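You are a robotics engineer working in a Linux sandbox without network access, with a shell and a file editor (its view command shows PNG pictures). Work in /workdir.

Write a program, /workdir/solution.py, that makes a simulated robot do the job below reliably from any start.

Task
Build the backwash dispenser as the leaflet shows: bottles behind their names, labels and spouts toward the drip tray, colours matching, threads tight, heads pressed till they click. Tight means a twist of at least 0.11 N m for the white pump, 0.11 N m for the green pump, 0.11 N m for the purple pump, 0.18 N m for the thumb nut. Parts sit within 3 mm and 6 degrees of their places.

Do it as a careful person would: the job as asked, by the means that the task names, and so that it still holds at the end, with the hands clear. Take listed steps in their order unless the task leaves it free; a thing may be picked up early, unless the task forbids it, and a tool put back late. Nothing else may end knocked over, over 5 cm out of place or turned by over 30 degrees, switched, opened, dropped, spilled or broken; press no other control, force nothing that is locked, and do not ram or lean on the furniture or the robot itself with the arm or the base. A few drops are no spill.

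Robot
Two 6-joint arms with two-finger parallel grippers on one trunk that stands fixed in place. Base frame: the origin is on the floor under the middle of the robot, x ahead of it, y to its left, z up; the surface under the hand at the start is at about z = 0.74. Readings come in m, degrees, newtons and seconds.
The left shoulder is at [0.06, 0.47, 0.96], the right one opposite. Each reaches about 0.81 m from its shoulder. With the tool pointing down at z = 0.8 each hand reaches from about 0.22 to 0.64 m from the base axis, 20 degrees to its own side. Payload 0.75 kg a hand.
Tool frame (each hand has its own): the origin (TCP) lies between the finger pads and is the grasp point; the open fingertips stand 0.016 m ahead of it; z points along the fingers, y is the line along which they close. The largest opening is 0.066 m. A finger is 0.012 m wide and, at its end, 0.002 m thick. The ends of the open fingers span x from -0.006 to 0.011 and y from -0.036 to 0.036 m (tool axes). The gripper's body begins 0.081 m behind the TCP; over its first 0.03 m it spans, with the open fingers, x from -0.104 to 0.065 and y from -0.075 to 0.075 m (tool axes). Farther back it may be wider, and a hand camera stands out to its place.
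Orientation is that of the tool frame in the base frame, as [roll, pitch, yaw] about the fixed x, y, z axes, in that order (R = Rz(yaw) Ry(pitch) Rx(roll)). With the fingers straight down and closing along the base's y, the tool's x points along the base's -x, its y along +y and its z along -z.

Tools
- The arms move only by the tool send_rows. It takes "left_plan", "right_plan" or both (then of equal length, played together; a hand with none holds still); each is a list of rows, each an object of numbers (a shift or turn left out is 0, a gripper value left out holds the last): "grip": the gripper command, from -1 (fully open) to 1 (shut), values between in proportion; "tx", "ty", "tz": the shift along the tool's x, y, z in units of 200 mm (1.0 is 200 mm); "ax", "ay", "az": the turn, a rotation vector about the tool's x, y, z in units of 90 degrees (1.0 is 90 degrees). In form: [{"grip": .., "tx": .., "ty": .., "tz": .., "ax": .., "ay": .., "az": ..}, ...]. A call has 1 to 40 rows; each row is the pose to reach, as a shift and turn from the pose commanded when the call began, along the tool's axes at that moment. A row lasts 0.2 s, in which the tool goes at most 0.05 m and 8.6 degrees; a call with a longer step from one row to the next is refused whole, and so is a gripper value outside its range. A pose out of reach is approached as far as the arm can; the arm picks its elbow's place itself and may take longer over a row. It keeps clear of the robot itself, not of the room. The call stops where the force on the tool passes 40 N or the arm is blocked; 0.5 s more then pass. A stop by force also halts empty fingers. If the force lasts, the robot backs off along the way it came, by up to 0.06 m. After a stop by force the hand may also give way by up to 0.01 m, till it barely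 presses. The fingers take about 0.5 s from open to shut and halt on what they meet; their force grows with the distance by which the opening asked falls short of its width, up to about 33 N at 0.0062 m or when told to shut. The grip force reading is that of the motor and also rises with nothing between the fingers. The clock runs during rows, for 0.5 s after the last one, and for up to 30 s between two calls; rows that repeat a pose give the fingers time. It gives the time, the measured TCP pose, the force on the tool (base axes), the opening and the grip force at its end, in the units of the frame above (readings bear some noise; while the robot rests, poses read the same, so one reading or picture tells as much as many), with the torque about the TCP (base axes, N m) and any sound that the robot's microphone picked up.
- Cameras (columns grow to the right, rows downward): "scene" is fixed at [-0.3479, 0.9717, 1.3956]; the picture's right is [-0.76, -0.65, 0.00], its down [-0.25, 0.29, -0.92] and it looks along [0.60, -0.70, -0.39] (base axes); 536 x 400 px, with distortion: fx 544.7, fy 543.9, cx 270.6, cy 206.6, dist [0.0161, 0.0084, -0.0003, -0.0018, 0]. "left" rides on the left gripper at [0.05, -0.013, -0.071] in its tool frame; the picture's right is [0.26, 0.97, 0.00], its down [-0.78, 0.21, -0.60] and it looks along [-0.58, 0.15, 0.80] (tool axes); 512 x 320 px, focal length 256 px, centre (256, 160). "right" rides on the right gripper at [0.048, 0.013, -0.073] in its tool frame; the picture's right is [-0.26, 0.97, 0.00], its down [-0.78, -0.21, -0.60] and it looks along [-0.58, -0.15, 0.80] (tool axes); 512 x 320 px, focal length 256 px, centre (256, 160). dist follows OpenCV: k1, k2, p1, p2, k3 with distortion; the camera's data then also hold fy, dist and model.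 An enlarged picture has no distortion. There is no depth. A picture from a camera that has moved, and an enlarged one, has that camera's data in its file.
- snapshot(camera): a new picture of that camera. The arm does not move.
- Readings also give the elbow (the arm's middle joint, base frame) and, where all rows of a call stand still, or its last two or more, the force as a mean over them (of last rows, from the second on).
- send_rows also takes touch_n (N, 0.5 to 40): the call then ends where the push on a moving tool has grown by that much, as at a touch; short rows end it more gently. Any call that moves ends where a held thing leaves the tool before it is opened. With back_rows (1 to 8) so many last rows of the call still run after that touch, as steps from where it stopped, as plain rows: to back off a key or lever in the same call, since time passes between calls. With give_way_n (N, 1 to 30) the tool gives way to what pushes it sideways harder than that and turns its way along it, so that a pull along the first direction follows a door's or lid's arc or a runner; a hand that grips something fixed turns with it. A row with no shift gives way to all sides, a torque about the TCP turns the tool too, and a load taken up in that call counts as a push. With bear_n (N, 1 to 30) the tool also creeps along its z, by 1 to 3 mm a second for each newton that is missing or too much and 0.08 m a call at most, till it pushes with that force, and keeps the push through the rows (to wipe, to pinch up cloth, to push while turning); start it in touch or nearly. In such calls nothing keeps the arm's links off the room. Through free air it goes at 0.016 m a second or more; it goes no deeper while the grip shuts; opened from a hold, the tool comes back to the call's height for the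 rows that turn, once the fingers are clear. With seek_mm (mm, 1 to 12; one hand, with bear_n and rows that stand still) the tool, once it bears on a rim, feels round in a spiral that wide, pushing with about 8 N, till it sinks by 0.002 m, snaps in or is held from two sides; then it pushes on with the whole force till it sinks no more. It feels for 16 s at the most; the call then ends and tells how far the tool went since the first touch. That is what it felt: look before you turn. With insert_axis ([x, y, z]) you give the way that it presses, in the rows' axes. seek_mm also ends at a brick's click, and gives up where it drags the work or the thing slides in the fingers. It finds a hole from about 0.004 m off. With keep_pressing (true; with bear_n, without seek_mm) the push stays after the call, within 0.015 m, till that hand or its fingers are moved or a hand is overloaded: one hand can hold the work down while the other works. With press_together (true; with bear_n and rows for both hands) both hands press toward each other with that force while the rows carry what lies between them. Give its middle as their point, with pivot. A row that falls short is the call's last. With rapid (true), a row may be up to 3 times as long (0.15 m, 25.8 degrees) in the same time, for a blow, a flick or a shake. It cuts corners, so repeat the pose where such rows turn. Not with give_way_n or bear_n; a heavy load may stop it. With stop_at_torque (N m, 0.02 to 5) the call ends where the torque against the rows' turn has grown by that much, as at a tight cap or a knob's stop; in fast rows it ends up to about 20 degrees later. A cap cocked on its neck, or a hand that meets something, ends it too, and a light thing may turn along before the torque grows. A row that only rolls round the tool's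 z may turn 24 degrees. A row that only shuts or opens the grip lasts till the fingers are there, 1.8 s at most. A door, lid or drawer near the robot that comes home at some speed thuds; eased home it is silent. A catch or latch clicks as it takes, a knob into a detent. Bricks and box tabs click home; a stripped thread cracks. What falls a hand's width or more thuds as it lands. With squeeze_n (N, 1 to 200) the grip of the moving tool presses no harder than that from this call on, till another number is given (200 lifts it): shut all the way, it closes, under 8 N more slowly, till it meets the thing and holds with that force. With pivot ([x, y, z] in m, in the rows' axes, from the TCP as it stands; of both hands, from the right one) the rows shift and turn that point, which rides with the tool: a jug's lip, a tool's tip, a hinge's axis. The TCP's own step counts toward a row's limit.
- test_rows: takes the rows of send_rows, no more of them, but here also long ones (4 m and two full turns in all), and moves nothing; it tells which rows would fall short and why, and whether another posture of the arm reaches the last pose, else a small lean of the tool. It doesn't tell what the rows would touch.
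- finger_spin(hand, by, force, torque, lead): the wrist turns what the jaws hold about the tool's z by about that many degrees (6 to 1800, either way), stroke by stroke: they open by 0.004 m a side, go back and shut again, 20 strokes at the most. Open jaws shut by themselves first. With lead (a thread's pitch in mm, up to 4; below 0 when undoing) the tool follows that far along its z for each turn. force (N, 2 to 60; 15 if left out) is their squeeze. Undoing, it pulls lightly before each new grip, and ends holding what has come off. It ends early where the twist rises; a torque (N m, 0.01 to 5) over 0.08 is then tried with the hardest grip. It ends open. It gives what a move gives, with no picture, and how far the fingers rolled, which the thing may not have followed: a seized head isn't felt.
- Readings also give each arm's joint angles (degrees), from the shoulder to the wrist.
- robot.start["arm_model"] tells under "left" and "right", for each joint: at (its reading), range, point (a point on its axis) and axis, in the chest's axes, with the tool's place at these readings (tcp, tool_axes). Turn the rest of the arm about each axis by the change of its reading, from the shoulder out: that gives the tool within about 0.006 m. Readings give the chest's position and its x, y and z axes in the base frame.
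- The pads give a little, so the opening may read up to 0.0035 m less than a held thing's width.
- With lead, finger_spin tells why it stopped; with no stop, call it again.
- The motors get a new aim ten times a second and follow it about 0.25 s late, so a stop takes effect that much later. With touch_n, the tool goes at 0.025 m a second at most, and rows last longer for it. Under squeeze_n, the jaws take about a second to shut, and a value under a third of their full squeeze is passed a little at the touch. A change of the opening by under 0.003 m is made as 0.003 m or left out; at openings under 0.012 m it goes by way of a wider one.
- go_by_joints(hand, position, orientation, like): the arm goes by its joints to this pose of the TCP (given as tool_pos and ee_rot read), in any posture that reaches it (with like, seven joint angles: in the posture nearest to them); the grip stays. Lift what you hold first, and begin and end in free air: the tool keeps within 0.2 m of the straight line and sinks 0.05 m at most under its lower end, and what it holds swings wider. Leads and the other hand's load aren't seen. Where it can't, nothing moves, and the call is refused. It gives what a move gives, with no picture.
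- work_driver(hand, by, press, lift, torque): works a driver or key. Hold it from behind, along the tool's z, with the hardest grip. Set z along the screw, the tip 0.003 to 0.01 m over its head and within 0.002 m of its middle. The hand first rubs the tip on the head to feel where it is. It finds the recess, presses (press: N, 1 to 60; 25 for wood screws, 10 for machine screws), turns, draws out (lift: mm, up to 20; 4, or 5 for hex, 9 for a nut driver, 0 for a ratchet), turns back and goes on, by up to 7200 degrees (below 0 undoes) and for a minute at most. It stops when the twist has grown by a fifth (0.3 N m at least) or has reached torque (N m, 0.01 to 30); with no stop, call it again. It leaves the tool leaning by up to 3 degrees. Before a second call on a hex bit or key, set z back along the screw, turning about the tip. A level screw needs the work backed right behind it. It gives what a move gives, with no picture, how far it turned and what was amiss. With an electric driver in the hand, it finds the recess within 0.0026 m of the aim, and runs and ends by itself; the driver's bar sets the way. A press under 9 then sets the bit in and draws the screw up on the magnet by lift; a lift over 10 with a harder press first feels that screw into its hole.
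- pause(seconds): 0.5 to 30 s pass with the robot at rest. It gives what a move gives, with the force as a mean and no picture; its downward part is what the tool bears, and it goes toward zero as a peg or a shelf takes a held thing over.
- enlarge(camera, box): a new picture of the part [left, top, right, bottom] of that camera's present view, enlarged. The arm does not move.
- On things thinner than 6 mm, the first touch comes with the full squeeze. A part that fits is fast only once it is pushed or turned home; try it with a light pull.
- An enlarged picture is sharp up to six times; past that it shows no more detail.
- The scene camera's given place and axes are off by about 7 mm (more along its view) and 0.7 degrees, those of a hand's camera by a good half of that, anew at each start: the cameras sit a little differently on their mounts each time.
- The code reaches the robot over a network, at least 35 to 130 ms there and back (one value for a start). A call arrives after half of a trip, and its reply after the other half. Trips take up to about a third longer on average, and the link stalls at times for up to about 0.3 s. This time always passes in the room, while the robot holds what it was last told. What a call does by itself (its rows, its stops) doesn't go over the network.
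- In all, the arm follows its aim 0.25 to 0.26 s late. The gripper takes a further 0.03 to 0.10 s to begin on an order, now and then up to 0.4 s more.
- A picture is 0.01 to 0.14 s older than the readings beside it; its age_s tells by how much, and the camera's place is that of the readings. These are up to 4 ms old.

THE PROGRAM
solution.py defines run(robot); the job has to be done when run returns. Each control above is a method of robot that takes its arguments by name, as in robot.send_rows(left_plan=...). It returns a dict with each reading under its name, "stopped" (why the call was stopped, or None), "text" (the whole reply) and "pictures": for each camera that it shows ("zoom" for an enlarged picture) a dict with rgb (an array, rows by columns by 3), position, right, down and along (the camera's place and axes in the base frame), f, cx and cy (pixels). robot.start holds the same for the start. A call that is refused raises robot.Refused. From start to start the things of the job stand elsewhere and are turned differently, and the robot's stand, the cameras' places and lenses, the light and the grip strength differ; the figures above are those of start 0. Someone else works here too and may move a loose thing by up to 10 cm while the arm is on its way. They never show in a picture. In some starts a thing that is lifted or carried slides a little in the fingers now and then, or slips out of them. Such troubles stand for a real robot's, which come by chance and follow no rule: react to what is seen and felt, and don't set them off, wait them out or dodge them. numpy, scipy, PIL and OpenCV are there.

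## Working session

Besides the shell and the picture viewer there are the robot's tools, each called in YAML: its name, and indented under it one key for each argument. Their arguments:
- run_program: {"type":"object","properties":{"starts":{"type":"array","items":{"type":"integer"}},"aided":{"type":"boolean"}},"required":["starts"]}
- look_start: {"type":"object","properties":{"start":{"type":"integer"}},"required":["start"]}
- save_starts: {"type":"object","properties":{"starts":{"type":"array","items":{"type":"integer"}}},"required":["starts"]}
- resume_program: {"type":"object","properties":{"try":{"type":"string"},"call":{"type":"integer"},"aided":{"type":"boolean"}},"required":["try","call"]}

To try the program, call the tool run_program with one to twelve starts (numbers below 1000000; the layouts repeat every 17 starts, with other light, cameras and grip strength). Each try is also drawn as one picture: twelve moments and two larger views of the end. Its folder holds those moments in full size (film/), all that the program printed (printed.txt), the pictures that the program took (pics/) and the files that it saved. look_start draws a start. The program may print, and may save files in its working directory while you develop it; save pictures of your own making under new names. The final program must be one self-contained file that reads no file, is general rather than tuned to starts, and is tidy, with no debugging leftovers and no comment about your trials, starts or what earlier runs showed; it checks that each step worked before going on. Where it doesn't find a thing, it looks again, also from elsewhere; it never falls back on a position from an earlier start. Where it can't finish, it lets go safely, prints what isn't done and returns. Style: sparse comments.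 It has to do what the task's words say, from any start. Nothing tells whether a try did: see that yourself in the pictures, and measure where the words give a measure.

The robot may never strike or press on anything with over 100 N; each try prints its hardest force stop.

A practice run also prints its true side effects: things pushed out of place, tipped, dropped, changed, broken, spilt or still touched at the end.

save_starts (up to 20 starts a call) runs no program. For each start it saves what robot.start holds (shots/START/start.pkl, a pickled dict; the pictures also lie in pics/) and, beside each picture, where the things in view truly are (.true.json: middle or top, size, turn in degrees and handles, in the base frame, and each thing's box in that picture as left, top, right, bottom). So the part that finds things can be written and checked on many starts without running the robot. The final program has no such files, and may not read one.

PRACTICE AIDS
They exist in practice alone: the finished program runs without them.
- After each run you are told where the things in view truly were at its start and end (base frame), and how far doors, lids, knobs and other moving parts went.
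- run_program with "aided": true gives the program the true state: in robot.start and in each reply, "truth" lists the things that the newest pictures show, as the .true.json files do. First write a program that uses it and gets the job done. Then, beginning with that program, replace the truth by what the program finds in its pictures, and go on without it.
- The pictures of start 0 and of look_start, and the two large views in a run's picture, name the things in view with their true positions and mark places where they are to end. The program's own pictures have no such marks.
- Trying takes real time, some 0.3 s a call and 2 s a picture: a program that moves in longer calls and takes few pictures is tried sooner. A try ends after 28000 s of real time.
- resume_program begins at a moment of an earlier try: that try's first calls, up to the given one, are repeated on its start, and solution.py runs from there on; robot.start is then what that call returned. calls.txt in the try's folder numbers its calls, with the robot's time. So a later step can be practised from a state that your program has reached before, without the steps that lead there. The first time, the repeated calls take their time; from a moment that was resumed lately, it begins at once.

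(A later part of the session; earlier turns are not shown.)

```bash
cd /workdir && cat src/f_plan.py src/g_world.py
```

```text
# ---------------------------------------------------------------- planning

PAD = 3.5       # mm from the TCP to the middle of the pads, along the tool's x
LET_GO = 9      # mm by which the fingers open to let go
TRUNK = 0.178, 0.95     # x and z of the robot's own crossbeam
STRIDE = np.array([1.5, 1.5, 2, 4, 4, 6])       # degrees of each joint that move the hand about as far
MAKESHIFT = 2   # the cost of a grasp that only serves to fetch a pump


def pinch(point, R, depth):
    return shift(*np.array(point) * MM) @ R @ shift(-PAD * MM, 0, -depth * MM)


@functools.lru_cache
def grasps(kind):
    """Hand poses in the part's frame, the widths held, the openings to come with, and the costs."""
    out = []

    def around(z, width, depth, most, cost=0, spare=18):
        for azimuth, tilt in itertools.product(range(0, 360, 10), np.arange(-most, most + 1, 7.5)):
            out.append((pinch((0, 0, z), pointing(azimuth, tilt), depth), width, width + spare, cost))

    def across(z, width, depth, places, skews=(0,), cost=0):
        for y, azimuth, tilt, skew in itertools.product(both(places), (90, -90), range(-55, 56, 5), both(skews)):
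            out.append((pinch((0, y, z), turn(EY, skew) @ pointing(azimuth, tilt), depth), width, width + 16,
                        (y / 45) ** 2 + (skew / 7) ** 2 + cost))

    def endwise(y, z, width, depth, cost):
        for place, azimuth, tilt in itertools.product(pm(y), (0, 180), range(-50, 51, 5)):
            out.append((pinch((0, place, z), pointing(azimuth, tilt), depth), width, width + 16, cost))

    def both(values):
        return sorted({*values, *np.negative(values)})

    if kind == 'pump':
        around(11, 33.4, 8, 142.5, spare=14)
        for z, width in ((-13, 15), (-50, 5.4), (-70, 5.4), (-88, 5.4)):
            around(z, width, 12, 142.5, MAKESHIFT + abs(z) / 40, spare=14)
        for azimuth, side in itertools.product(range(0, 360, 5), (90, -90)):
            out.append((pinch((0, 0, 9.7), pointing(azimuth, 90, side), 24.5), 19.4, 32, MAKESHIFT))
    elif kind == 'holder':
        for y, z, side, tilt, roll in itertools.product(pm(90.6), (40, 50, 60), pm(1), range(40, 81, 5), (0, 180)):
            out.append((pinch((-12 * side, y, z), pointing(0, tilt * side, roll), 5), 7.4, 26, 0))
    elif kind == 'tray':
        across(13, 46, 10, (0, 25, 50, 75))
        across(16, 46, 11, (0, 25), cost=1.5)
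        endwise(103.7, 12, 2.5, 11, 4)
    elif kind == 'grid':
        across(23, 14, 8, (35,))
        endwise(35, 23, 24, 8, 1.5)
    elif kind == 'bar':
        across(4, 42, 6, (0, 35, 52), (0, 5, 10))
        across(5.8, 42, 13, (0, 35, 52), cost=1)
    elif kind == 'bottle':
        around(112, 24.6, 4, 75)
        for z, azimuth, tilt in itertools.product((45, 72), range(0, 360, 90), np.arange(-135, 136, 7.5)):
            out.append((pinch((0, 0, z), pointing(azimuth, tilt), 10), 52, WIDEST, 5))
    elif kind == 'nut':
        around(12, 27, 9, 60)
        around(9, 27, 11, 150, 6)
    else:
        around(13, 25.6, 8, 60)
        out = [(G, width, gap, 5 * G[0, 1] ** 4) for G, width, gap, _ in out]       # fingers clear of the spout
        around(6, 21.8, 11, 150, 6)
    return [np.array(column) for column in zip(*out)]


def tilt_of(T):
    return np.arccos(np.clip(T[..., 2, 2], -1, 1)) / DEG


class Space:
    """The things that a hand has to keep clear of."""

    def __init__(self, bodies, bounds, floor=TABLE):
        self.X = np.vstack([apply(b.T, b.shape.points) for b in bodies]).astype(np.float32)
        self.X = self.X[self.X[:, 2] > TABLE + 3 * MM]
        self.bounds, self.floor, self.known = bounds, floor, {}

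    def room(self, shape, T, far=0.03):
        """The shape's distance from things, from walls and from the table, in mm."""
        C = apply(T, shape.corners)
        lo, hi = C.min(0), C.max(0)
        X = self.X[self.X[:, 2] > lo[2] - far]
        X = (X[((X > lo - far) & (X < hi + far)).all(1)] - T[:3, 3]) @ T[:3, :3]
        X = X[((X > shape.lo - far) & (X < shape.hi + far)).all(1)]
        walls = lo[1] - self.bounds[0], self.bounds[1] - hi[1], max(lo[::2] - TRUNK)
        return np.minimum([shape.distance(X).min() if len(X) else far, min(walls), lo[2] - self.floor], far) / MM

    def hand_room(self, arm, T, gap):
        key = (arm.side, gap, (T[:3] * 2000).round().astype(int).tobytes())
            self.known[key] = min(self.room(hand_shape(gap, arm.side), T) + (0, 0, 3))

    def way_out(self, arm, T, gap, length=0.055):
        """The cost of the best straight way between T and free air, and its far end."""
        best = np.inf, None
        here = self.hand_room(arm, T, gap)
        for up in (0.0, 1.0, 5.0) if here > 1 else ():
            way = [shift(*unit(up * EZ - T[:3, 2]) * length * s) @ T for s in (0.15, 0.35, 0.65, 1)]
            cost = strain(arm.joints(way)).max() / 2 + 0.02 * up
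            if cost < best[0]:
                room = min(here, *[self.hand_room(arm, W, gap) - 1.5 * i for i, W in enumerate(way)])
                cost += (max(8 - room, 0) / 3.5) ** 2 + max(3.5 - room, 0) ** 2 if room > 1 else np.inf
                if cost < best[0]:
                    best = cost, way[-1]
                if room >= min(here, 8):
                    break
        return best

    def travel_room(self, arm, q, gap):
        T = arm.pose(q)
        room = self.room(hand_shape(gap, arm.side), T)
        return np.minimum(room, self.room(arm.held.shape, T @ arm.load)) if arm.held else room

    def ways(self, arm, goal):
        """Ever more roundabout ways to the goal."""
        def raised(q, height):
            T = arm.pose(q)
            inward = unit((arm.shoulder - T[:3, 3]) * (1, 1, 0))
            Q = arm.joints([shift(*height * EZ + back * inward) @ T for back in (0, 0.03, 0.06, 0.1, 0.15)])
            cost = strain(Q) + 0.3 * np.arange(5) + np.abs(Q - q).max(1) / 60
            return Q[cost.argmin()] if cost.min() < np.inf else q - (0, 110 * height, 0, 0, 0, 0)
        yield [goal]
        heights = np.array([arm.pose(q)[2, 3] for q in (arm.q, goal)])
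        for height in (0.04, 0.08, 0.13, 0.2):
            yield [raised((arm.q + goal) / 2, height), goal]
            a, b = map(raised, (arm.q, goal), heights.max() + height - 0.04 - heights)
            yield [a, b, goal]
            yield [a, raised((a + b) / 2, 0.06), b, goal]

    def maze(self, arm, goal, clear, slack):
        """Grows trees of free steps from both ends till they meet, and cuts the corners of that way."""
        chance, trees = np.random.default_rng(len(self.X)), ([[arm.q]], [[goal]])
        for k in range(1200):
            ours, theirs = trees[k % 2], trees[1 - k % 2]
            aim = chance.dirichlet(np.ones(3)) @ (arm.q, goal, arm.parking) + chance.normal(0, 8 * STRIDE)
            way = min(ours, key=lambda way: norm((way[-1] - aim) / STRIDE)) if k % 4 < 2 else ours[chance.integers(len(ours))]
            q = way[-1] + unit(unit((aim - way[-1]) / STRIDE) + chance.normal(0, 0.4, 6)) * STRIDE * chance.uniform(1, 8)
            q = arm.bearing(q, arm.load_at(q), slack / 2) if slack < 180 else q
            if possible(q) and clear(way[-1], q):
                ours.append(way + [q])
                back = min(theirs, key=lambda way: norm((way[-1] - q) / STRIDE))
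                if clear(q, back[-1]):
                    way = ours[-1] + back[::-1] if k % 2 == 0 else back + ours[-1][::-1]
                    for i in range(len(way) - 2, 0, -1):
                        if clear(way[i - 1], way[i + 1]):
                            del way[i]
                    return way[1:]

    def low_ways(self, arm, goal):
        """Ways that take a load round things and raise it only near the higher end, the lowest first."""
        A, B = arm.load_at(arm.q), arm.load_at(goal)
        aside, low, corners = unit(np.cross(B - A, EZ)), min(A[2], B[2]), []
        for s, d, z in itertools.product((0.15, 0.4, 0.65, 0.85, 1), np.arange(-4, 5) * 0.045, (0, 0.03)):
            C = np.r_[(A + s * (B - A) + d * aside)[:2], low + z]
            corners.append([C] + [np.r_[C[:2], B[2]]] * int(B[2] > C[2] + 0.02))

        def legs(corners):
            X = np.array([A, *corners, B])
            return norm(np.diff(X, axis=0)), (X[1:, 2] + X[:-1, 2]) / 2 - TABLE
        for X in sorted([[]] + corners, key=lambda X: legs(X)[0] @ legs(X)[1] ** 2 * (1 + 0.05 * len(X))):
            shares = np.cumsum(legs(X)[0]) / (legs(X)[0].sum() + 1e-9)
            yield [arm.bearing(arm.q + s * (goal - arm.q), C, 180 if tilt_of(arm.held.T) > 25 else 10)
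                   for s, C in zip(shares, X)] + [goal]

    def steadied(self, arm, way, slack):
        """The way, changed so that what the hand holds goes low and straight and tilts by at most some degrees."""
        X, out = np.array([arm.load_at(q) for q in [arm.q] + way]), [arm.q]
        X[:, 2] = np.minimum(X[:, 2], max(X[0, 2], X[-1, 2], TABLE + 0.25) + 0.01)
        for a, b, A, B in zip([arm.q] + way, way, X, X[1:]):
            shares = np.linspace(0, 1, 4 + int(np.abs(b - a).max() / 25))[1:]
            out += [arm.bearing(a + s * (b - a), A + s * (B - A), slack) for s in shares]
        return out[1:-1] + way[-1:] if possible(np.array(out[1:-1])) and np.abs(np.diff(out, axis=0)).max() < 70 else None

    def route(self, arm, goal, gap, edge):
        """Joint postures that lead to the goal through free air; loads go low, level and well in from the bench's edge."""
        poses = arm.pose(arm.q), arm.pose(goal)
        ends = [(T[:3, 3], self.travel_room(arm, q, gap) - 2) for T, q in zip(poses, (arm.q, goal))]

        def inland(T):
            return edge(apply(T @ arm.load, arm.held.shape.middle)) if arm.held else 1

        def clear(a, b):
            n = int(np.abs((b - a) / STRIDE).max() * max(8 / wanted, 1)) + 1
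            for s in sorted(range(1, n + 1), key=lambda i: -(i & -i)):
                q = a + (b - a) * s / n
                T = arm.pose(q)
                need = np.min([room + (wanted - room) * min(norm(T[:3, 3] - p) / 0.1, 1) for p, room in ends], axis=0)
                if (inland(T) < margin or (self.travel_room(arm, q, gap) < need).any()
                        or arm.held and tilt_of(T @ arm.load) > slacks[-1] + 15):
                    return False
            return True
        slacks, margin = [180], min(0.13, *map(inland, poses)) - 0.02
        if arm.held and max(tilt_of(T @ arm.load) for T in poses) < 25:
            slacks = [10, 30] + [180] * (arm.held.kind != 'bottle')
        stages = [(self.low_ways, 16, margin), (self.ways, 25, margin), (self.ways, 10, margin), (self.ways, 10, -1)]
        for source, wanted, margin in stages[not arm.held:]:
            for plain in source(arm, goal):
                ways = [self.steadied(arm, plain, slack) for slack in slacks] if arm.held else []
                for way in filter(None, ways + [plain] * (180 in slacks and source == self.ways)):
                    if all(clear(a, b) for a, b in zip([arm.q] + way, way)):
                        return way
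        for wanted in (15, 8, 3):
            if way := self.maze(arm, goal, clear, slacks[-1]):
                return way
        raise Trouble(f'the {arm.name} arm finds no free way')


class Move:
    def __init__(self, cost, arm, grasp, width, gap, goal):
        self.cost, self.arm, self.grasp, self.width, self.gap, self.goal = cost, arm, grasp, width, gap, goal
        self.then = None


@functools.lru_cache
def usable_grasps(kind):
    def clear(G, width, gap, _):
        X = apply(inv(G), SHAPES[kind].points)
        return (hand_shape(int(gap), 1).distance(X).min() > 0.8 * MM
                and finger_shape(round(width + 4)).distance(X).min() > 0.5 * MM)
    ok = np.array([clear(*grasp) for grasp in zip(*grasps(kind))])
    return [column[ok] for column in grasps(kind)]


class Planner:
    """Chooses arms and grasps that take a part to one of its goal poses, by way of the table if need be."""

    def __init__(self, arms, part, space):
        self.arms, self.part, self.space = arms, part, space
        self.G, self.width, self.gap, self.cost = usable_grasps(part.kind)
        for arm in arms:
            if arm.held is part:
                self.arms, self.G = [arm], inv(arm.load)[None]
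                self.width, self.gap, self.cost = np.array([[arm.width], [arm.width + LET_GO], [0]])

    def reach(self, arm, poses, rise):
        """Cost of each grasp at each pose, and up to some height over it, for the arm alone."""
        if len(poses) > 40:
            return np.vstack([self.reach(arm, poses[i:i + 40], rise) for i in range(0, len(poses), 40)])
        H = np.array(poses)[:, None] @ self.G
        lean = 180 - tilt_of(H)
        cost = (lean / 50) ** 2 + (H[..., 2, 1] / 0.35) ** 2
        corners = np.array([(-97, 0, -84), (67, 0, -79), (0, 77, -73), (0, -77, -73)]) * MM
        ok = (lean < 95) & (np.abs(H[..., 2, 1]) < 0.65) & ((H[..., 2, :3] @ corners.T).min(-1) + H[..., 2, 3] > TABLE)
        ok &= H[..., 2, 3] + 0.0156 * H[..., 2, 2] - np.abs(H[..., 2, 1]) * self.gap * MM / 2 > TABLE
        if self.part.kind == 'pump' and tilt_of(poses[0]) < 30:
            ok &= (self.cost < MAKESHIFT) & (lean > 25)
        Q = arm.joints([shift(z=s * rise) @ H[ok] for s in (0, 0.5, 1)])
        cost[~ok] = np.inf
        cost[ok] += strain(Q).max(0) + np.where(np.ptp(Q, axis=0).max(1) < 70, 0, np.inf)
        return cost

    def crowding(self, arm, pose, i, leaving=False):
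        return self.space.way_out(arm, pose @ self.G[i], int(self.width[i] + LET_GO if leaving else self.gap[i]))[0]

    def table(self, starts, goals, rise):
        """Lower bounds on the cost, by arm, start, goal and grasp."""
        return np.array([self.reach(arm, starts, 0.04)[:, None] + self.reach(arm, goals, rise) + self.cost
                         for arm in self.arms])

    def easiest(self, poses, rise=0.04, extra=0.0):
        """The least cost of having the hand on the part in one of these poses, and the hand's body there."""
        bound = np.array([self.reach(arm, poses, rise) for arm in self.arms]) + self.cost + np.reshape(extra, (-1, 1))
        best = np.inf, None
        for k in np.argsort(bound, axis=None)[:1500]:
            a, g, i = np.unravel_index(k, bound.shape)
            if bound[a, g, i] >= best[0] - 0.2:
                break
            hand = Node(poses[g] @ self.G[i], None, hand_shape(int(self.gap[i]), self.arms[a].side))
            best = min(best, (bound[a, g, i] + self.crowding(self.arms[a], poses[g], i), hand), key=lambda b: b[0])
        return best

    def direct(self, start, goals, rise, limit=np.inf, extra=0.0):
        bound = self.table([start], goals, rise)[:, 0] + np.reshape(extra, (-1, 1))
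        best = None
        for k in np.argsort(bound, axis=None)[:3000]:
            a, g, i = np.unravel_index(k, bound.shape)
            cost = bound[a, g, i]
            if cost >= limit:
                break
            if tilt_of(start) < 25:
                cost += ((np.diff(self.arms[a].joints([start, goals[g]] @ self.G[i]), axis=0)[0, 3:] / (120, 120, 240)) ** 2).sum()
            if cost < limit:
                cost += self.crowding(self.arms[a], start, i)
            if cost < limit:
                cost += self.crowding(self.arms[a], goals[g], i, True)
            if cost < limit:
                best, limit = Move(cost, self.arms[a], self.G[i], self.width[i], int(self.gap[i]), goals[g]), cost - 0.2
        return best

    def along(self, way):
        """A grasp that serves all along a way."""
        best = None
        for arm in self.arms:
            bound = self.reach(arm, way, 0).max(0)
            bound[np.abs(np.diff(arm.joints(np.array(way)[:, None] @ self.G), axis=0)).max((0, 2)) > 60] = np.inf
            for i in np.argsort(bound):
                if bound[i] >= (best.cost if best else np.inf):
                    break
                cost = bound[i] + max(self.crowding(arm, T, i) for T in way)
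                if cost < (best.cost if best else np.inf):
                    best = Move(cost, arm, self.G[i], self.width[i], int(self.gap[i]), way[-1])
        return best

    def relay(self, start, stops, extra, goals, rise, limit=np.inf):
        """The first of two moves, to the best of the stops on the table."""
        drops = [shift(z=5 * MM * (self.part.kind == 'bar')) @ T for T in stops]
        at_stop = [np.array([self.reach(arm, poses, 0.04) for arm in self.arms]) for poses in (drops, stops)]
        ends = [np.array([self.reach(arm, poses, height).min(0) + self.cost for arm in self.arms])
                for poses, height in (([start], 0.04), (goals, rise))]
        for (a, arm), i in itertools.product(enumerate(self.arms), range(len(self.G))):
            if ends[0][a, i] < np.inf:
                ends[0][a, i] += self.crowding(arm, start, i)
        first, second = [(at + end[:, None]).min((0, 2)) for at, end in zip(at_stop, ends)]
        bound, best = first + second + extra, None
        for tried, k in enumerate(np.argsort(bound)[:150]):
            if bound[k] >= limit or (best and tried > 25):
                break
            there = self.direct(start, [drops[k]], 0.04, limit - extra[k] - second[k])
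            on = there and self.direct(stops[k], goals, rise, limit - extra[k] - there.cost)
            if on:
                best, best.then, best.goal = there, on, stops[k]
                best.cost += on.cost + extra[k]
                limit = best.cost - 0.2
        return best


# ---------------------------------------------------------------- getting about and getting one's bearings

SIGHT_LINES = np.array([pointing(azimuth, slant, roll) for slant in (0, 15, 30, 45, 60)
                        for azimuth in range(0, 360, 30 if slant else 360) for roll in range(0, 360, 30)])
ERROR_MODES = np.c_[np.diag([0.3, 0.35, 0.35, 0.5, 0.5, 0.5, 0.5, 0.7, 0.3]), [-1.0, 0, 0, 2.8, 0, 0, 0, 0, 0],
                    [0, 0.85, -1.3, 0, 1.7, 0, 0, 0, 0], [0, 0, 0, 0, 0, 2.4, 0, 0, 0]]


def whitener(cov):
    return np.linalg.inv(np.linalg.cholesky(cov))


class Bearings:
    """Knows where the hands truly are and moves them through free air."""

    def __init__(self, robot):
        self.link = Link(robot)
        self.arms = self.link.arms
        self.stand = Part('stand', shift(0.55, 0, TABLE))
        self.leaflet = Part('leaflet', shift(0.63, 0, TABLE))
        self.leaflet.attach(self.stand)
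        self.things, self.sightings = [self.stand, self.leaflet], []
        self.bench, self.floor, self.bounds = self.stand.T, TABLE + 0.13, (-0.55, 0.7)
        self.parked, self.chance, self.leaflet_seen = [], np.random.default_rng(0), 10

    def other(self, arm):
        return self.arms[arm is self.arms[0]]

    def inland(self, X):
        """How far points are from the bench's edges."""
        x, y, _ = np.moveaxis(apply(inv(self.bench), X), -1, 0)
        return np.min([x + 0.27, 0.36 - x, 0.63 - abs(y)], axis=0)

    def bodies(self, *without):
        return [b for b in self.things if b not in without] + [b for arm in self.arms for b in (arm.fingers, arm.body)]

    def space(self, *without, arm=None):
        bodies = [b for b in self.things if b not in without and not (arm and b is arm.held)]
        return Space(bodies + ([self.other(arm).body, self.other(arm).fingers] if arm else []), self.bounds, self.floor)

    def go(self, arm, q, speed=1.0):
        other = self.other(arm)
        if other not in self.parked:
            self.travel(other, other.parking)
        self.parked = [other]
        self.travel(arm, q, speed)

    def travel(self, arm, q, speed=1.0):
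        if q is None:
            raise Trouble(f'the {arm} arm finds no place to look from')
        if arm.astray or arm.flipped:
            arm.reset(arm.parking if arm.flipped else arm.q)
        arm.trust_joints()
        arm.rebase()
        stopped = arm.follow(self.space(arm=arm).route(arm, q, round(float(arm.gap)), self.inland), speed)
        arm.rebase()
        if stopped:
            raise Trouble(f'the {arm} arm was stopped on its way: {stopped}')

    def vantage(self, arm, X, weights, targets, distances, others, near=0.33, wish=None):
        """The share of the weighted points that the arm's camera can see at best, and the posture for it."""
        eye = arm.camera.rel[:3, 3]
        sight = shift(*eye) @ align(EZ, (0.004, 0, 0.016) - eye)
        H = np.vstack([shift(*t) @ SIGHT_LINES @ shift(z=-d) @ inv(sight) for t in targets for d in distances])
        Q = arm.joints(H)
        keep = (strain(Q) < 4) & (H[:, 2, 3] > self.floor + 0.04)
        H, Q = H[keep], Q[keep]
        C = H @ arm.camera.rel
        c = (X - C[:, None, :3, 3]) @ C[:, :3, :3]
        gain = arm.sees(c) * np.minimum(near / norm(c), 1) ** 2 * weights
        gain *= np.exp(-0.05 * strain(Q) - np.abs(Q - arm.q).max(1) / 1500)[:, None]
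        if wish:
            gain *= wish(Q, C)[:, None]
        best, space, bound = (0, None), self.space(arm=arm), gain.sum(1)
        for k in np.argsort(-bound)[:400]:
            if bound[k] <= 1.03 * best[0]:
                break
            if space.travel_room(arm, Q[k], WIDEST).min() > 20:
                best = max(best, (gain[k] @ ~hidden(C[k, :3, 3], X, others), Q[k]), key=lambda b: b[0])
        return best

    def fit_camera(self, arm):
        """Finds how the camera sits on the hand, from the fingers' outlines."""
        given, pairs = {arm.camera: arm.camera.rel}, []
        for gap in (14, 40, WIDEST):
            arm.grip(gap)
            pairs.append((arm.picture(), Node(np.eye(4), arm.hand, finger_shape(round(float(arm.gap), 1)))))
        wide, fingers = pairs[-1]
        T = search(wide, fingers, [arm.hand.T @ shift(z=z * MM) for z in range(-9, 10, 3)], 14, on_table=False)[0][1]
        arm.camera.rel = inv(T) @ arm.camera.T
        for reach in (8, 5, 3):
            fit = Fit([], [], {arm.camera: spread(3.5, 0.3)}, (), reach, given, pairs)
        arm.map_view(wide)
        return np.mean([fit.score(body) for _, body in pairs])

    def sight_stand(self, arm, wide, reach):
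        probe, best = Node(self.stand.T, None, self.stand.shape), (0, None)
        steps = np.arange(-reach, reach + 1, 60) * MM
        poses = [self.stand.T @ flat(x, y, 0, yaw) for x in steps for y in steps for yaw in range(-20, 21, 4)]
        for _, probe.rel in search(wide, probe, poses, 60, [arm.fingers], 7):
            for span in (18, 10, 5):
                fit = Fit([wide], [probe], {probe: spread(20, 5)}, [arm.fingers], span)
            best = max(best, (fit.score(probe), probe.T), key=lambda b: b[0])
            if best[0] > 0.82:
                break
        if best[0] < 0.68:
            return False
        probe.T = best[1]
        pics = [wide] + arm.enlarge(wide, apply(probe.T, probe.shape.corners))
        fit = Fit(pics, [probe], {arm.hand: spread(20, 5)}, [arm.fingers], 2.5)
        self.sightings.append((arm, arm.q, inv(probe.T) @ arm.hand.T, whitener(fit.cov(arm.hand) + spread(1, 0.2))))
        around = apply(probe.T, [(x, y, 0) for x in np.arange(-0.2, 0.1, 0.03) for y in np.arange(-0.3, 0.3, 0.03)])
        arm.casts += wide.at(wide.hues[..., :2], around[wide.shows(around, [probe, arm.fingers])]).tolist()
        self.solve_joints()
        return True

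    def sight_leaflet(self, arm, wide):
        probe, others = Node(np.eye(4), None, self.leaflet.shape), [arm.fingers, self.stand]
        poses = [self.stand.T @ flat(x, y, 0, yaw) for x in (0.12, 0.18, 0.24) for y in np.arange(-0.18, 0.19, 0.06)
                 for yaw in range(-12, 13, 6)]
        for _, probe.T in search(wide, probe, poses, 35, others, 6, 2):
            for span in (16, 8, 4):
                fit = Fit([wide], [probe], {probe: spread((20, 20, 2), (0.3, 0.3, 3))}, others, span)
            seen = fit.seen.get(probe, 0) * fit.score(probe) ** 6
            if seen > self.leaflet_seen and fit.cov(probe)[1, 1] < (4 * MM) ** 2:
                self.leaflet_seen, self.leaflet.T = seen, probe.T

    def solve_joints(self):
        """Fits the stand's place and both arms' joint errors to the sightings of the stand."""
        prior = whitener(ERROR_MODES @ ERROR_MODES.T)

        def residuals(x):
            S, errors = flat(*x[:2] * MM, TABLE, x[2]), dict(zip(self.arms, x[3:].reshape(2, -1)))
            return np.concatenate([prior @ e for e in errors.values()] + [
                W @ twist(inv(S @ H) @ arm.fk(q + arm.offsets(q, errors[arm]))) for arm, q, H, W in self.sightings])
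        x = np.r_[self.stand.p[:2] / MM, yaw_of(self.stand.T), self.arms[0].errors, self.arms[1].errors]
        x = least_squares(residuals, x, loss='soft_l1', f_scale=2.5, ftol=1e-4).x
        misfit = norm(residuals(x)[18:].reshape(-1, 6))
        if len(misfit) > 3 and misfit.max() > 8:
            del self.sightings[misfit.argmax()]
            return self.solve_joints()
        self.stand.T = flat(*x[:2] * MM, TABLE, x[2])
        for arm, errors in zip(self.arms, x[3:].reshape(2, -1)):
            arm.errors = errors
            arm.trust_joints()

    def calibrate(self):
        X = self.stand.shape.edges[::25, :3]
        for arm in self.arms:
            been, camera = [], 0

            def novelty(Q, C):
                apart = np.min([norm((Q - q) * (2, 2, 1, 1, 1, 1)) for q in been] + [np.full(len(Q), 150)], axis=0)
                return (apart + 30) * (C[:, 2, 3] > TABLE + 0.26) * (1 if self.sightings else C[:, 2, 3] - TABLE)
            while sum(s[0] is arm for s in self.sightings) < 5:
                if len(been) == 12:
                    raise Trouble(f'the {arm} camera does not find the stand')
                distances = (0.3, 0.36) if self.sightings else (0.4,)
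                been.append(self.vantage(arm, apply(self.stand.T, X), 1, [self.stand.p], distances, (), 0.4, novelty)[1])
                if camera < 0.6:
                    self.go(arm, arm.parking + (0, 5 * len(been), -5 * len(been), 0, 0, 0))
                    arm.reset(arm.q)
                    camera = self.fit_camera(arm)
                self.go(arm, been[-1])
                wide = arm.picture()
                if self.sight_stand(arm, wide, 30 if self.sightings else 120) and self.leaflet_seen < 50:
                    self.sight_leaflet(arm, wide)
        self.leaflet.attach(None)
```

```bash
cd /workdir && cat src/h_find.py
```

```text
# ---------------------------------------------------------------- finding things

# For each kind: the tint of its bulk, that patch's height, least width and greatest distance from the middle (mm),
# and the step and period of the turns to try.
LOOKS = dict(holder=(WOOD, 105, 18, 90, 6, 180), bottle=(AMBER, 70, 25, 45, 10, 90),
             bar=(WHITE, 22, 20, 130, 3, 180), tray=(DARK, 10, 25, 95, 4, 180), grid=(WHITE | DARK, 12, 20, 95, 4, 180),
             pump=(OWN, 20, 13, 16, 6, 360), head=(OWN, 14, 12, 12, 12, 360), nut=(BRASS, 12, 10, 14, 360, 360))
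SMALL, ROUND = ('pump', 'head', 'nut'), ('pump', 'nut')
LABELS = dict(white=((-0.04, 0.07), 0.055), green=((-0.29, -0.15), 0.15), purple=((0.13, 0.5), 0.22))


def grounded(shape, T):
    return shift(z=-apply(T, shape.corners)[:, 2].min()) @ T


def restings(part):
    """How a thing may lie, with its bulk over the origin."""
    if part.kind == 'pump':
        lying = [(17, 83), (17, 91), (17, 101), (29, 76)] + part.fallen * [(19, 114), (22, 128), (26, 143)]
        return [shift(z=z * MM) @ turn(EY, tilt) @ shift(z=-10 * MM) for z, tilt in lying]
    sides = dict(bottle=[turn(EY, 90)], nut=[turn(EY, tilt) for tilt in (39, 90, 180)],
                 head=[turn(EY, -19), turn(EX, 180)] + [turn(EX, 83 * k) @ turn(EZ, 13 * k) for k in (-1, 1)])
    bulk = shift(z=-part.shape.middle[2])
    return ([shift(z=z * MM) for z in ((14, 0) if part.kind == 'bar' else (0,))]
            + [grounded(part.shape, T @ bulk) for T in part.fallen * sides.get(part.kind, [])])


def looseness(part):
    spin = 0.01 if part.kind in ROUND else 5
    return spread(4, (5, 5, spin)) if part.kind == 'pump' or part.fallen else spread((4, 4, 0.2), (0.1, 0.1, spin))


def overlap(a, b):
    """How deep two bodies reach into each other, in mm."""
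    if norm(a.middle - b.middle) > a.shape.radius + b.shape.radius + 0.01:
        return -10.0
    return -min(u.shape.distance(apply(inv(u.T) @ v.T, v.shape.points)).min() for u, v in ((a, b), (b, a))) / MM


def silhouette(pic, bodies):
    mask = np.zeros(pic.size[::-1], np.uint8)
    for body in bodies:
        for hull in body.shape.hulls:
            X = apply(body.T, hull)
            if pic.local(X)[:, 2].max() > 0:
                cv2.fillConvexPoly(mask, cv2.convexHull(np.clip(pic.project(X), -3e4, 3e4).astype(np.int32)), 1)
    return cv2.dilate(mask, np.ones((7, 7))) > 0


class World(Bearings):
    """Knows where the things are; self.things holds those that are found."""

    def __init__(self, robot):
        super().__init__(robot)
        kinds = ['holder', 'bottle', 'bottle', 'bottle', 'tray', 'grid', 'bar', 'nut', 'nut']
        self.parts = [Part(kind, np.eye(4)) for kind in kinds]
        self.parts += [Part(kind, np.eye(4), colour) for colour in reversed(TINTS) for kind in ('pump', 'head')]
        self.names = Node(np.eye(4), self.stand, SHAPES['names'])
        self.rough = set()

    def all(self, kind, colour=None):
        return [part for part in self.parts if part.kind == kind and colour in (None, part.colour)]

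    def missing(self):
        return [part for part in self.parts if part not in self.things]

    def solids(self, part):
        return [b for b in self.things if b is not part and b.kind not in ('leaflet', 'rest')]

    def seeds(self, arm, wide, part):
        """Places where the picture shows enough of the part's colour and no known thing accounts for it."""
        tint, height, width, reach = LOOKS[part.kind][:4]
        beneath = ['stand', 'tray', 'holder'] * (part.kind in SMALL)
        if part.fallen and not tint & DARK:
            beneath += ['stand', 'tray', 'grid', 'rest'] + ['bar'] * (part.colour != 'white')
        known = [arm.fingers] + [self.names] * (not part.fallen) + [b for b in self.things if b.kind not in beneath]
        X = wide.lift(np.dstack(np.meshgrid(*map(np.arange, wide.size))), TABLE + height * MM)
        mask = (wide.tints & (tint or TINTS[part.colour]) > 0) & ~silhouette(wide, known) & (self.inland(X) > -0.02)
        mask &= norm(X - wide.camera.p) < 0.6
        mask = cv2.morphologyEx(mask.astype(np.uint8), cv2.MORPH_CLOSE, np.ones((5, 5)))
        thick = 2 * cv2.distanceTransform(np.pad(mask, 1), cv2.DIST_L2, 3)[1:-1, 1:-1] * wide.local(X)[..., 2] / wide.f
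        merit = np.where(thick > width * MM, np.minimum(thick / (width * MM), 2.2) + thick, 0)
        if part.colour == 'white':
            merit *= np.exp(2 * wide.shades[..., 2])
        for _ in range(3):
            if merit.max() > 0:
                seed = X.reshape(-1, 3)[merit.argmax()]
                merit[norm(X - seed) < max(1.3 * reach, 25) * MM] = 0
                yield seed
        if part.fallen and wide.inside(wide.project(np.r_[part.p[:2], TABLE])):
            yield np.r_[part.p[:2], TABLE + height * MM]

    def guesses(self, wide, part, seed):
        """Poses in which the part would show at the seed."""
        step, period = LOOKS[part.kind][4:]
        for z in (0, 11, 20, 30, 114) if part.fallen else (0,):
            p = np.r_[wide.lift(wide.project(seed), seed[2] + z * MM)[:2], TABLE + z * MM]
            if not z or min(b.shape.distance(apply(inv(b.T), [p]))[0] for b in self.solids(part)) < part.shape.radius / 2:
                for T in restings(part):
                    yaws = range(0, period, step) if abs(T[2, 2]) > 0.99 else range(0, 360, min(step, 15))
                    yield from (flat(*p, yaw) @ T for yaw in yaws)

    def likeness(self, wide, part, fit):
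        """How far edges and colours bear a part out; zero if they speak against it."""
        others, X = self.bodies(part), apply(part.T, part.shape.spots)
        shown = wide.shows(X, others)
        tints = wide.at(wide.tints, X)
        colours = (tints & part.tints > 0)[shown].sum() / max(shown.sum(), 1)
        bare = (tints == BARE)[shown].sum() / max(shown.sum(), 1)
        in_view = wide.shows(apply(part.T, part.shape.edges[::4, :3]), others).mean()
        if (fit.score(part) < 0.74 or colours < 0.35 or in_view < 0.5 or bare > (0.3 if part.kind in SMALL else 0.12)
                or max(overlap(part, b) for b in self.solids(part)) > 8):
            return 0
        if part.kind == 'bar' and not part.fallen:
            rests = [b for b in self.things if b.kind == 'rest']
            on_rest = all((np.abs(apply(inv(b.T), part.p)[:2]) < (0.03, 0.1)).all() for b in rests)
            if on_rest != (part.p[2] > TABLE + 7 * MM):
                return 0
        return fit.score(part) + 0.3 * colours

    def locate(self, arm, wide, part, poses, reach):
        """Tries the poses, each slid by up to some mm, and keeps the best if the pictures bear it out."""
        others, hand, best = self.bodies(part), arm.hand.rel, (0, part.T)
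        found = search(wide, part, poses, reach, others, 2 if part.kind in SMALL else 4, 3)
        found = [T for score, T in found if score > max(0.3, found[0][0] - 0.08)]
        if not found:
            return False
        pics = arm.enlarge(wide, np.vstack([apply(T, part.shape.corners) for T in found])) or [wide]
        if part.kind not in SMALL:
            step = 1.5 * MM / norm(part.shape.corners[:, :2]).max() / DEG
            poses = [about(apply(T, part.shape.middle), turn(EZ, k * step)) @ T for T in found for k in range(-4, 5)]
            found = [T for _, T in search(pics[0], part, poses, 9, others, 1.2, 4)]
        for part.T in found:
            for span in (6, 2.5):
                fit = Fit(pics, [part], {part: looseness(part), arm.hand: spread((1, 1, 2.5), 0.3)}, others, span,
                          {arm.hand: hand})
            best = max(best, (self.likeness(wide, part, fit), part.T), key=lambda b: b[0])
            arm.hand.rel = hand
        part.T = best[1]
        if best[0]:
            whole = wide.shows(apply(part.T, part.shape.spots), [arm.fingers]).all()
            near = norm(wide.camera.p - part.middle) < 0.42
            (self.rough.discard if whole and near and best[0] > 1.05 else self.rough.add)(part)
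        return best[0] > 0

    def discover(self, arm, wide):
        failed = set()
        for part in self.missing():
            for seed in () if repr(part) in failed else self.seeds(arm, wide, part):
                if self.locate(arm, wide, part, list(self.guesses(wide, part, seed)), LOOKS[part.kind][3]):
                    self.things.append(part)
                    break
            else:
                failed.add(repr(part))
        self.read_labels(wide)

    def lose(self, part):
        self.things.remove(part)
        part.attach(None)
        if part.kind == 'bottle':
            part.shape, part.colour, part.faces = SHAPES['bottle'], None, {0, 1, 2, 3}

    def survey(self, near=None):
        """Looks over the bench, from ever new places, till nothing is missing."""
        X = apply(self.bench, [(x, y, 0.015) for x in np.arange(-0.26, 0.3, 0.03) for y in np.arange(-0.6, 0.61, 0.03)])
        weights = np.ones(len(X)) if near is None else 0.004 + np.exp(-(norm((X - near)[:, :2]) / 0.13) ** 2)
        for view in range(32):
            missing = self.missing()
            if not missing or (view > 15 and missing == self.all('holder')):
                self.parts = [part for part in self.parts if part not in missing]
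                self.floor = TABLE
                return
            self.floor = TABLE + (0.13 if any(part.shape.hi[2] > 0.1 for part in missing) else 0.06)
            if view in (10, 20):
                for part in [p for p in self.things if p.kind in SMALL and not p.parent and (view > 10 or p in self.rough)]:
                    self.recheck(part)
                weights = np.sqrt(weights)
            targets = X[self.chance.choice(len(X), 9, p=weights / weights.sum())]
            views = [(self.vantage(arm, X, weights * (0.6 if arm in self.parked else 1), targets,
                                   (0.33 if view < 12 else 0.26,), self.things), arm) for arm in self.arms]
            (_, q), arm = max(views, key=lambda v: v[0][0])
            self.go(arm, q)
            wide = arm.picture()
            self.discover(arm, wide)
            c = wide.local(X)
            seen = arm.sees(c) * np.minimum(0.33 / norm(c), 1) ** 2
            weights *= 1 - seen * np.where(hidden(arm.camera.p, X, self.things), 0.35, 0.8)
        raise Trouble(f'cannot find: {self.missing()}')

    def view(self, part):
        """Takes a wide picture from where the part shows best."""
        X = apply(part.T, part.shape.middle + 1.25 * (part.shape.points[::7] - part.shape.middle))
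        X[:, 2] = np.maximum(X[:, 2], TABLE + 0.01)
        far = 0.18 + part.shape.radius * 0.8
        targets = part.middle + self.chance.normal(0, (0.02, 0.02, 0), (2, 3))
        views = [(self.vantage(arm, X, 0.85 if arm in self.parked else 1, targets, far * np.array([1, 1.3, 1.7]),
                               self.solids(part), far, lambda Q, C: np.minimum(0.7 + np.abs(Q - arm.q).max(1) / 100, 1)), arm)
                 for arm in self.arms]
        (_, q), arm = max(views, key=lambda v: v[0][0])
        self.go(arm, q)
        return arm, arm.picture()

    def recheck(self, part):
        arm, wide = self.view(part)
        poses = [about(part.middle, turn(EZ, k * LOOKS[part.kind][4])) @ part.T for k in (-1, 0, 1)]
        if self.locate(arm, wide, part, poses, LOOKS[part.kind][3] * 0.6 + 20 if part in self.rough else 20):
            self.read_labels(wide)
            return True
        self.lose(part)
        self.discover(arm, wide)
        return False

    def inspect(self, part):
        """Looks closely at a part that lies on the bench, and for it if it is gone."""
        for _ in range(3):
            if part in self.things and self.recheck(part):
                return
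            self.survey(part.middle)

    def regain(self):
        for part in self.missing():
            self.survey(part.middle)

    def label(self, bottle, face):
        """Points on the label if it is on this face, and the way the face looks."""
        F = bottle.T @ turn(EZ, 90 * face)
        return apply(F, np.array([(-27.5, y, z) for z in range(23, 75, 7) for y in range(-10, 11, 5)]) * MM), -F[:3, 0]

    def read_labels(self, wide):
        bottles = [bottle for bottle in self.all('bottle') if bottle in self.things]
        for bottle in bottles:
            if bottle.shape is SHAPES['labelled']:
                continue
            probe = Node(bottle.T, None, bottle.shape)
            for span in (8, 3):
                fit = Fit([wide], [probe], {probe: spread((5, 5, 1), (0.3, 0.3, 1))}, self.bodies(bottle), span)
            for face in range(4) if fit.score(probe) > 0.6 else ():
                X, normal = self.label(probe, face)
                shown = wide.shows(X, self.bodies(bottle))
                if shown.mean() > 0.4 and unit(wide.camera.p - X.mean(0)) @ normal > 0.22:
                    shades = wide.at(wide.shades, X[shown])
                    r, b, _ = np.median(shades[shades[:, 2] >= np.median(shades[:, 2])], axis=0)
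                    for colour, (hue, slack) in LABELS.items():
                        if norm(np.subtract((r, b), hue)) < slack and self.all('bottle', colour) in ([], [bottle]):
                            bottle.colour, bottle.faces, bottle.shape = colour, {face}, SHAPES['labelled']
                    sure = len(bottles) == 3 and norm(wide.camera.p - bottle.middle) < 0.4
                    if r > 0.03 and b < 0.05 and sure and len(bottle.faces) > 1:
                        bottle.faces.discard(face)
            if len(bottle.faces) == 1:
                bottle.T, bottle.faces = bottle.T @ turn(EZ, 90 * bottle.faces.pop()), {0}
        unread = [bottle for bottle in self.all('bottle') if not bottle.colour]
        if len(unread) == 1:
            unread[0].colour, = set(LABELS) - {bottle.colour for bottle in self.all('bottle')}

    def seek_label(self, bottle):
        """Looks at the faces not yet seen; tells whether the label is known after that."""
        for face in list(bottle.faces) * 2:
            if face in bottle.faces and not (bottle.colour and len(bottle.faces) == 1):
                X, normal = self.label(bottle, face)
                targets = X.mean(0) + self.chance.normal(0, 0.04, (4, 3))
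                views = [(self.vantage(arm, X, 1 / len(X), targets, (0.17, 0.22, 0.3), self.things, 0.3,
                                       lambda Q, C: np.clip(unit(C[:, :3, 3] - X.mean(0)) @ normal - 0.25, 0, 0.3)), arm)
                         for arm in self.arms]
                (gain, q), arm = max(views, key=lambda v: v[0][0])
                if gain > 0.005:
                    self.go(arm, q)
                    self.read_labels(arm.picture())
        return bottle.colour and len(bottle.faces) == 1

    def explore(self):
        self.calibrate()
        self.bench = self.stand.T
        self.bounds = self.stand.p[1] - 0.55, self.stand.p[1] + 0.7
        self.survey()
        outermost = min(apply(part.T, part.shape.corners)[:, 1].min() for part in self.parts)
        self.bounds = min(self.bounds[0], outermost - 0.13), self.bounds[1]
        for part in self.parts:
            if part in self.rough:
                self.inspect(part)
        bar, = self.all('bar')
        self.things.append(Part('rest', flat(*bar.p[:2], TABLE, yaw_of(bar.T))))
```

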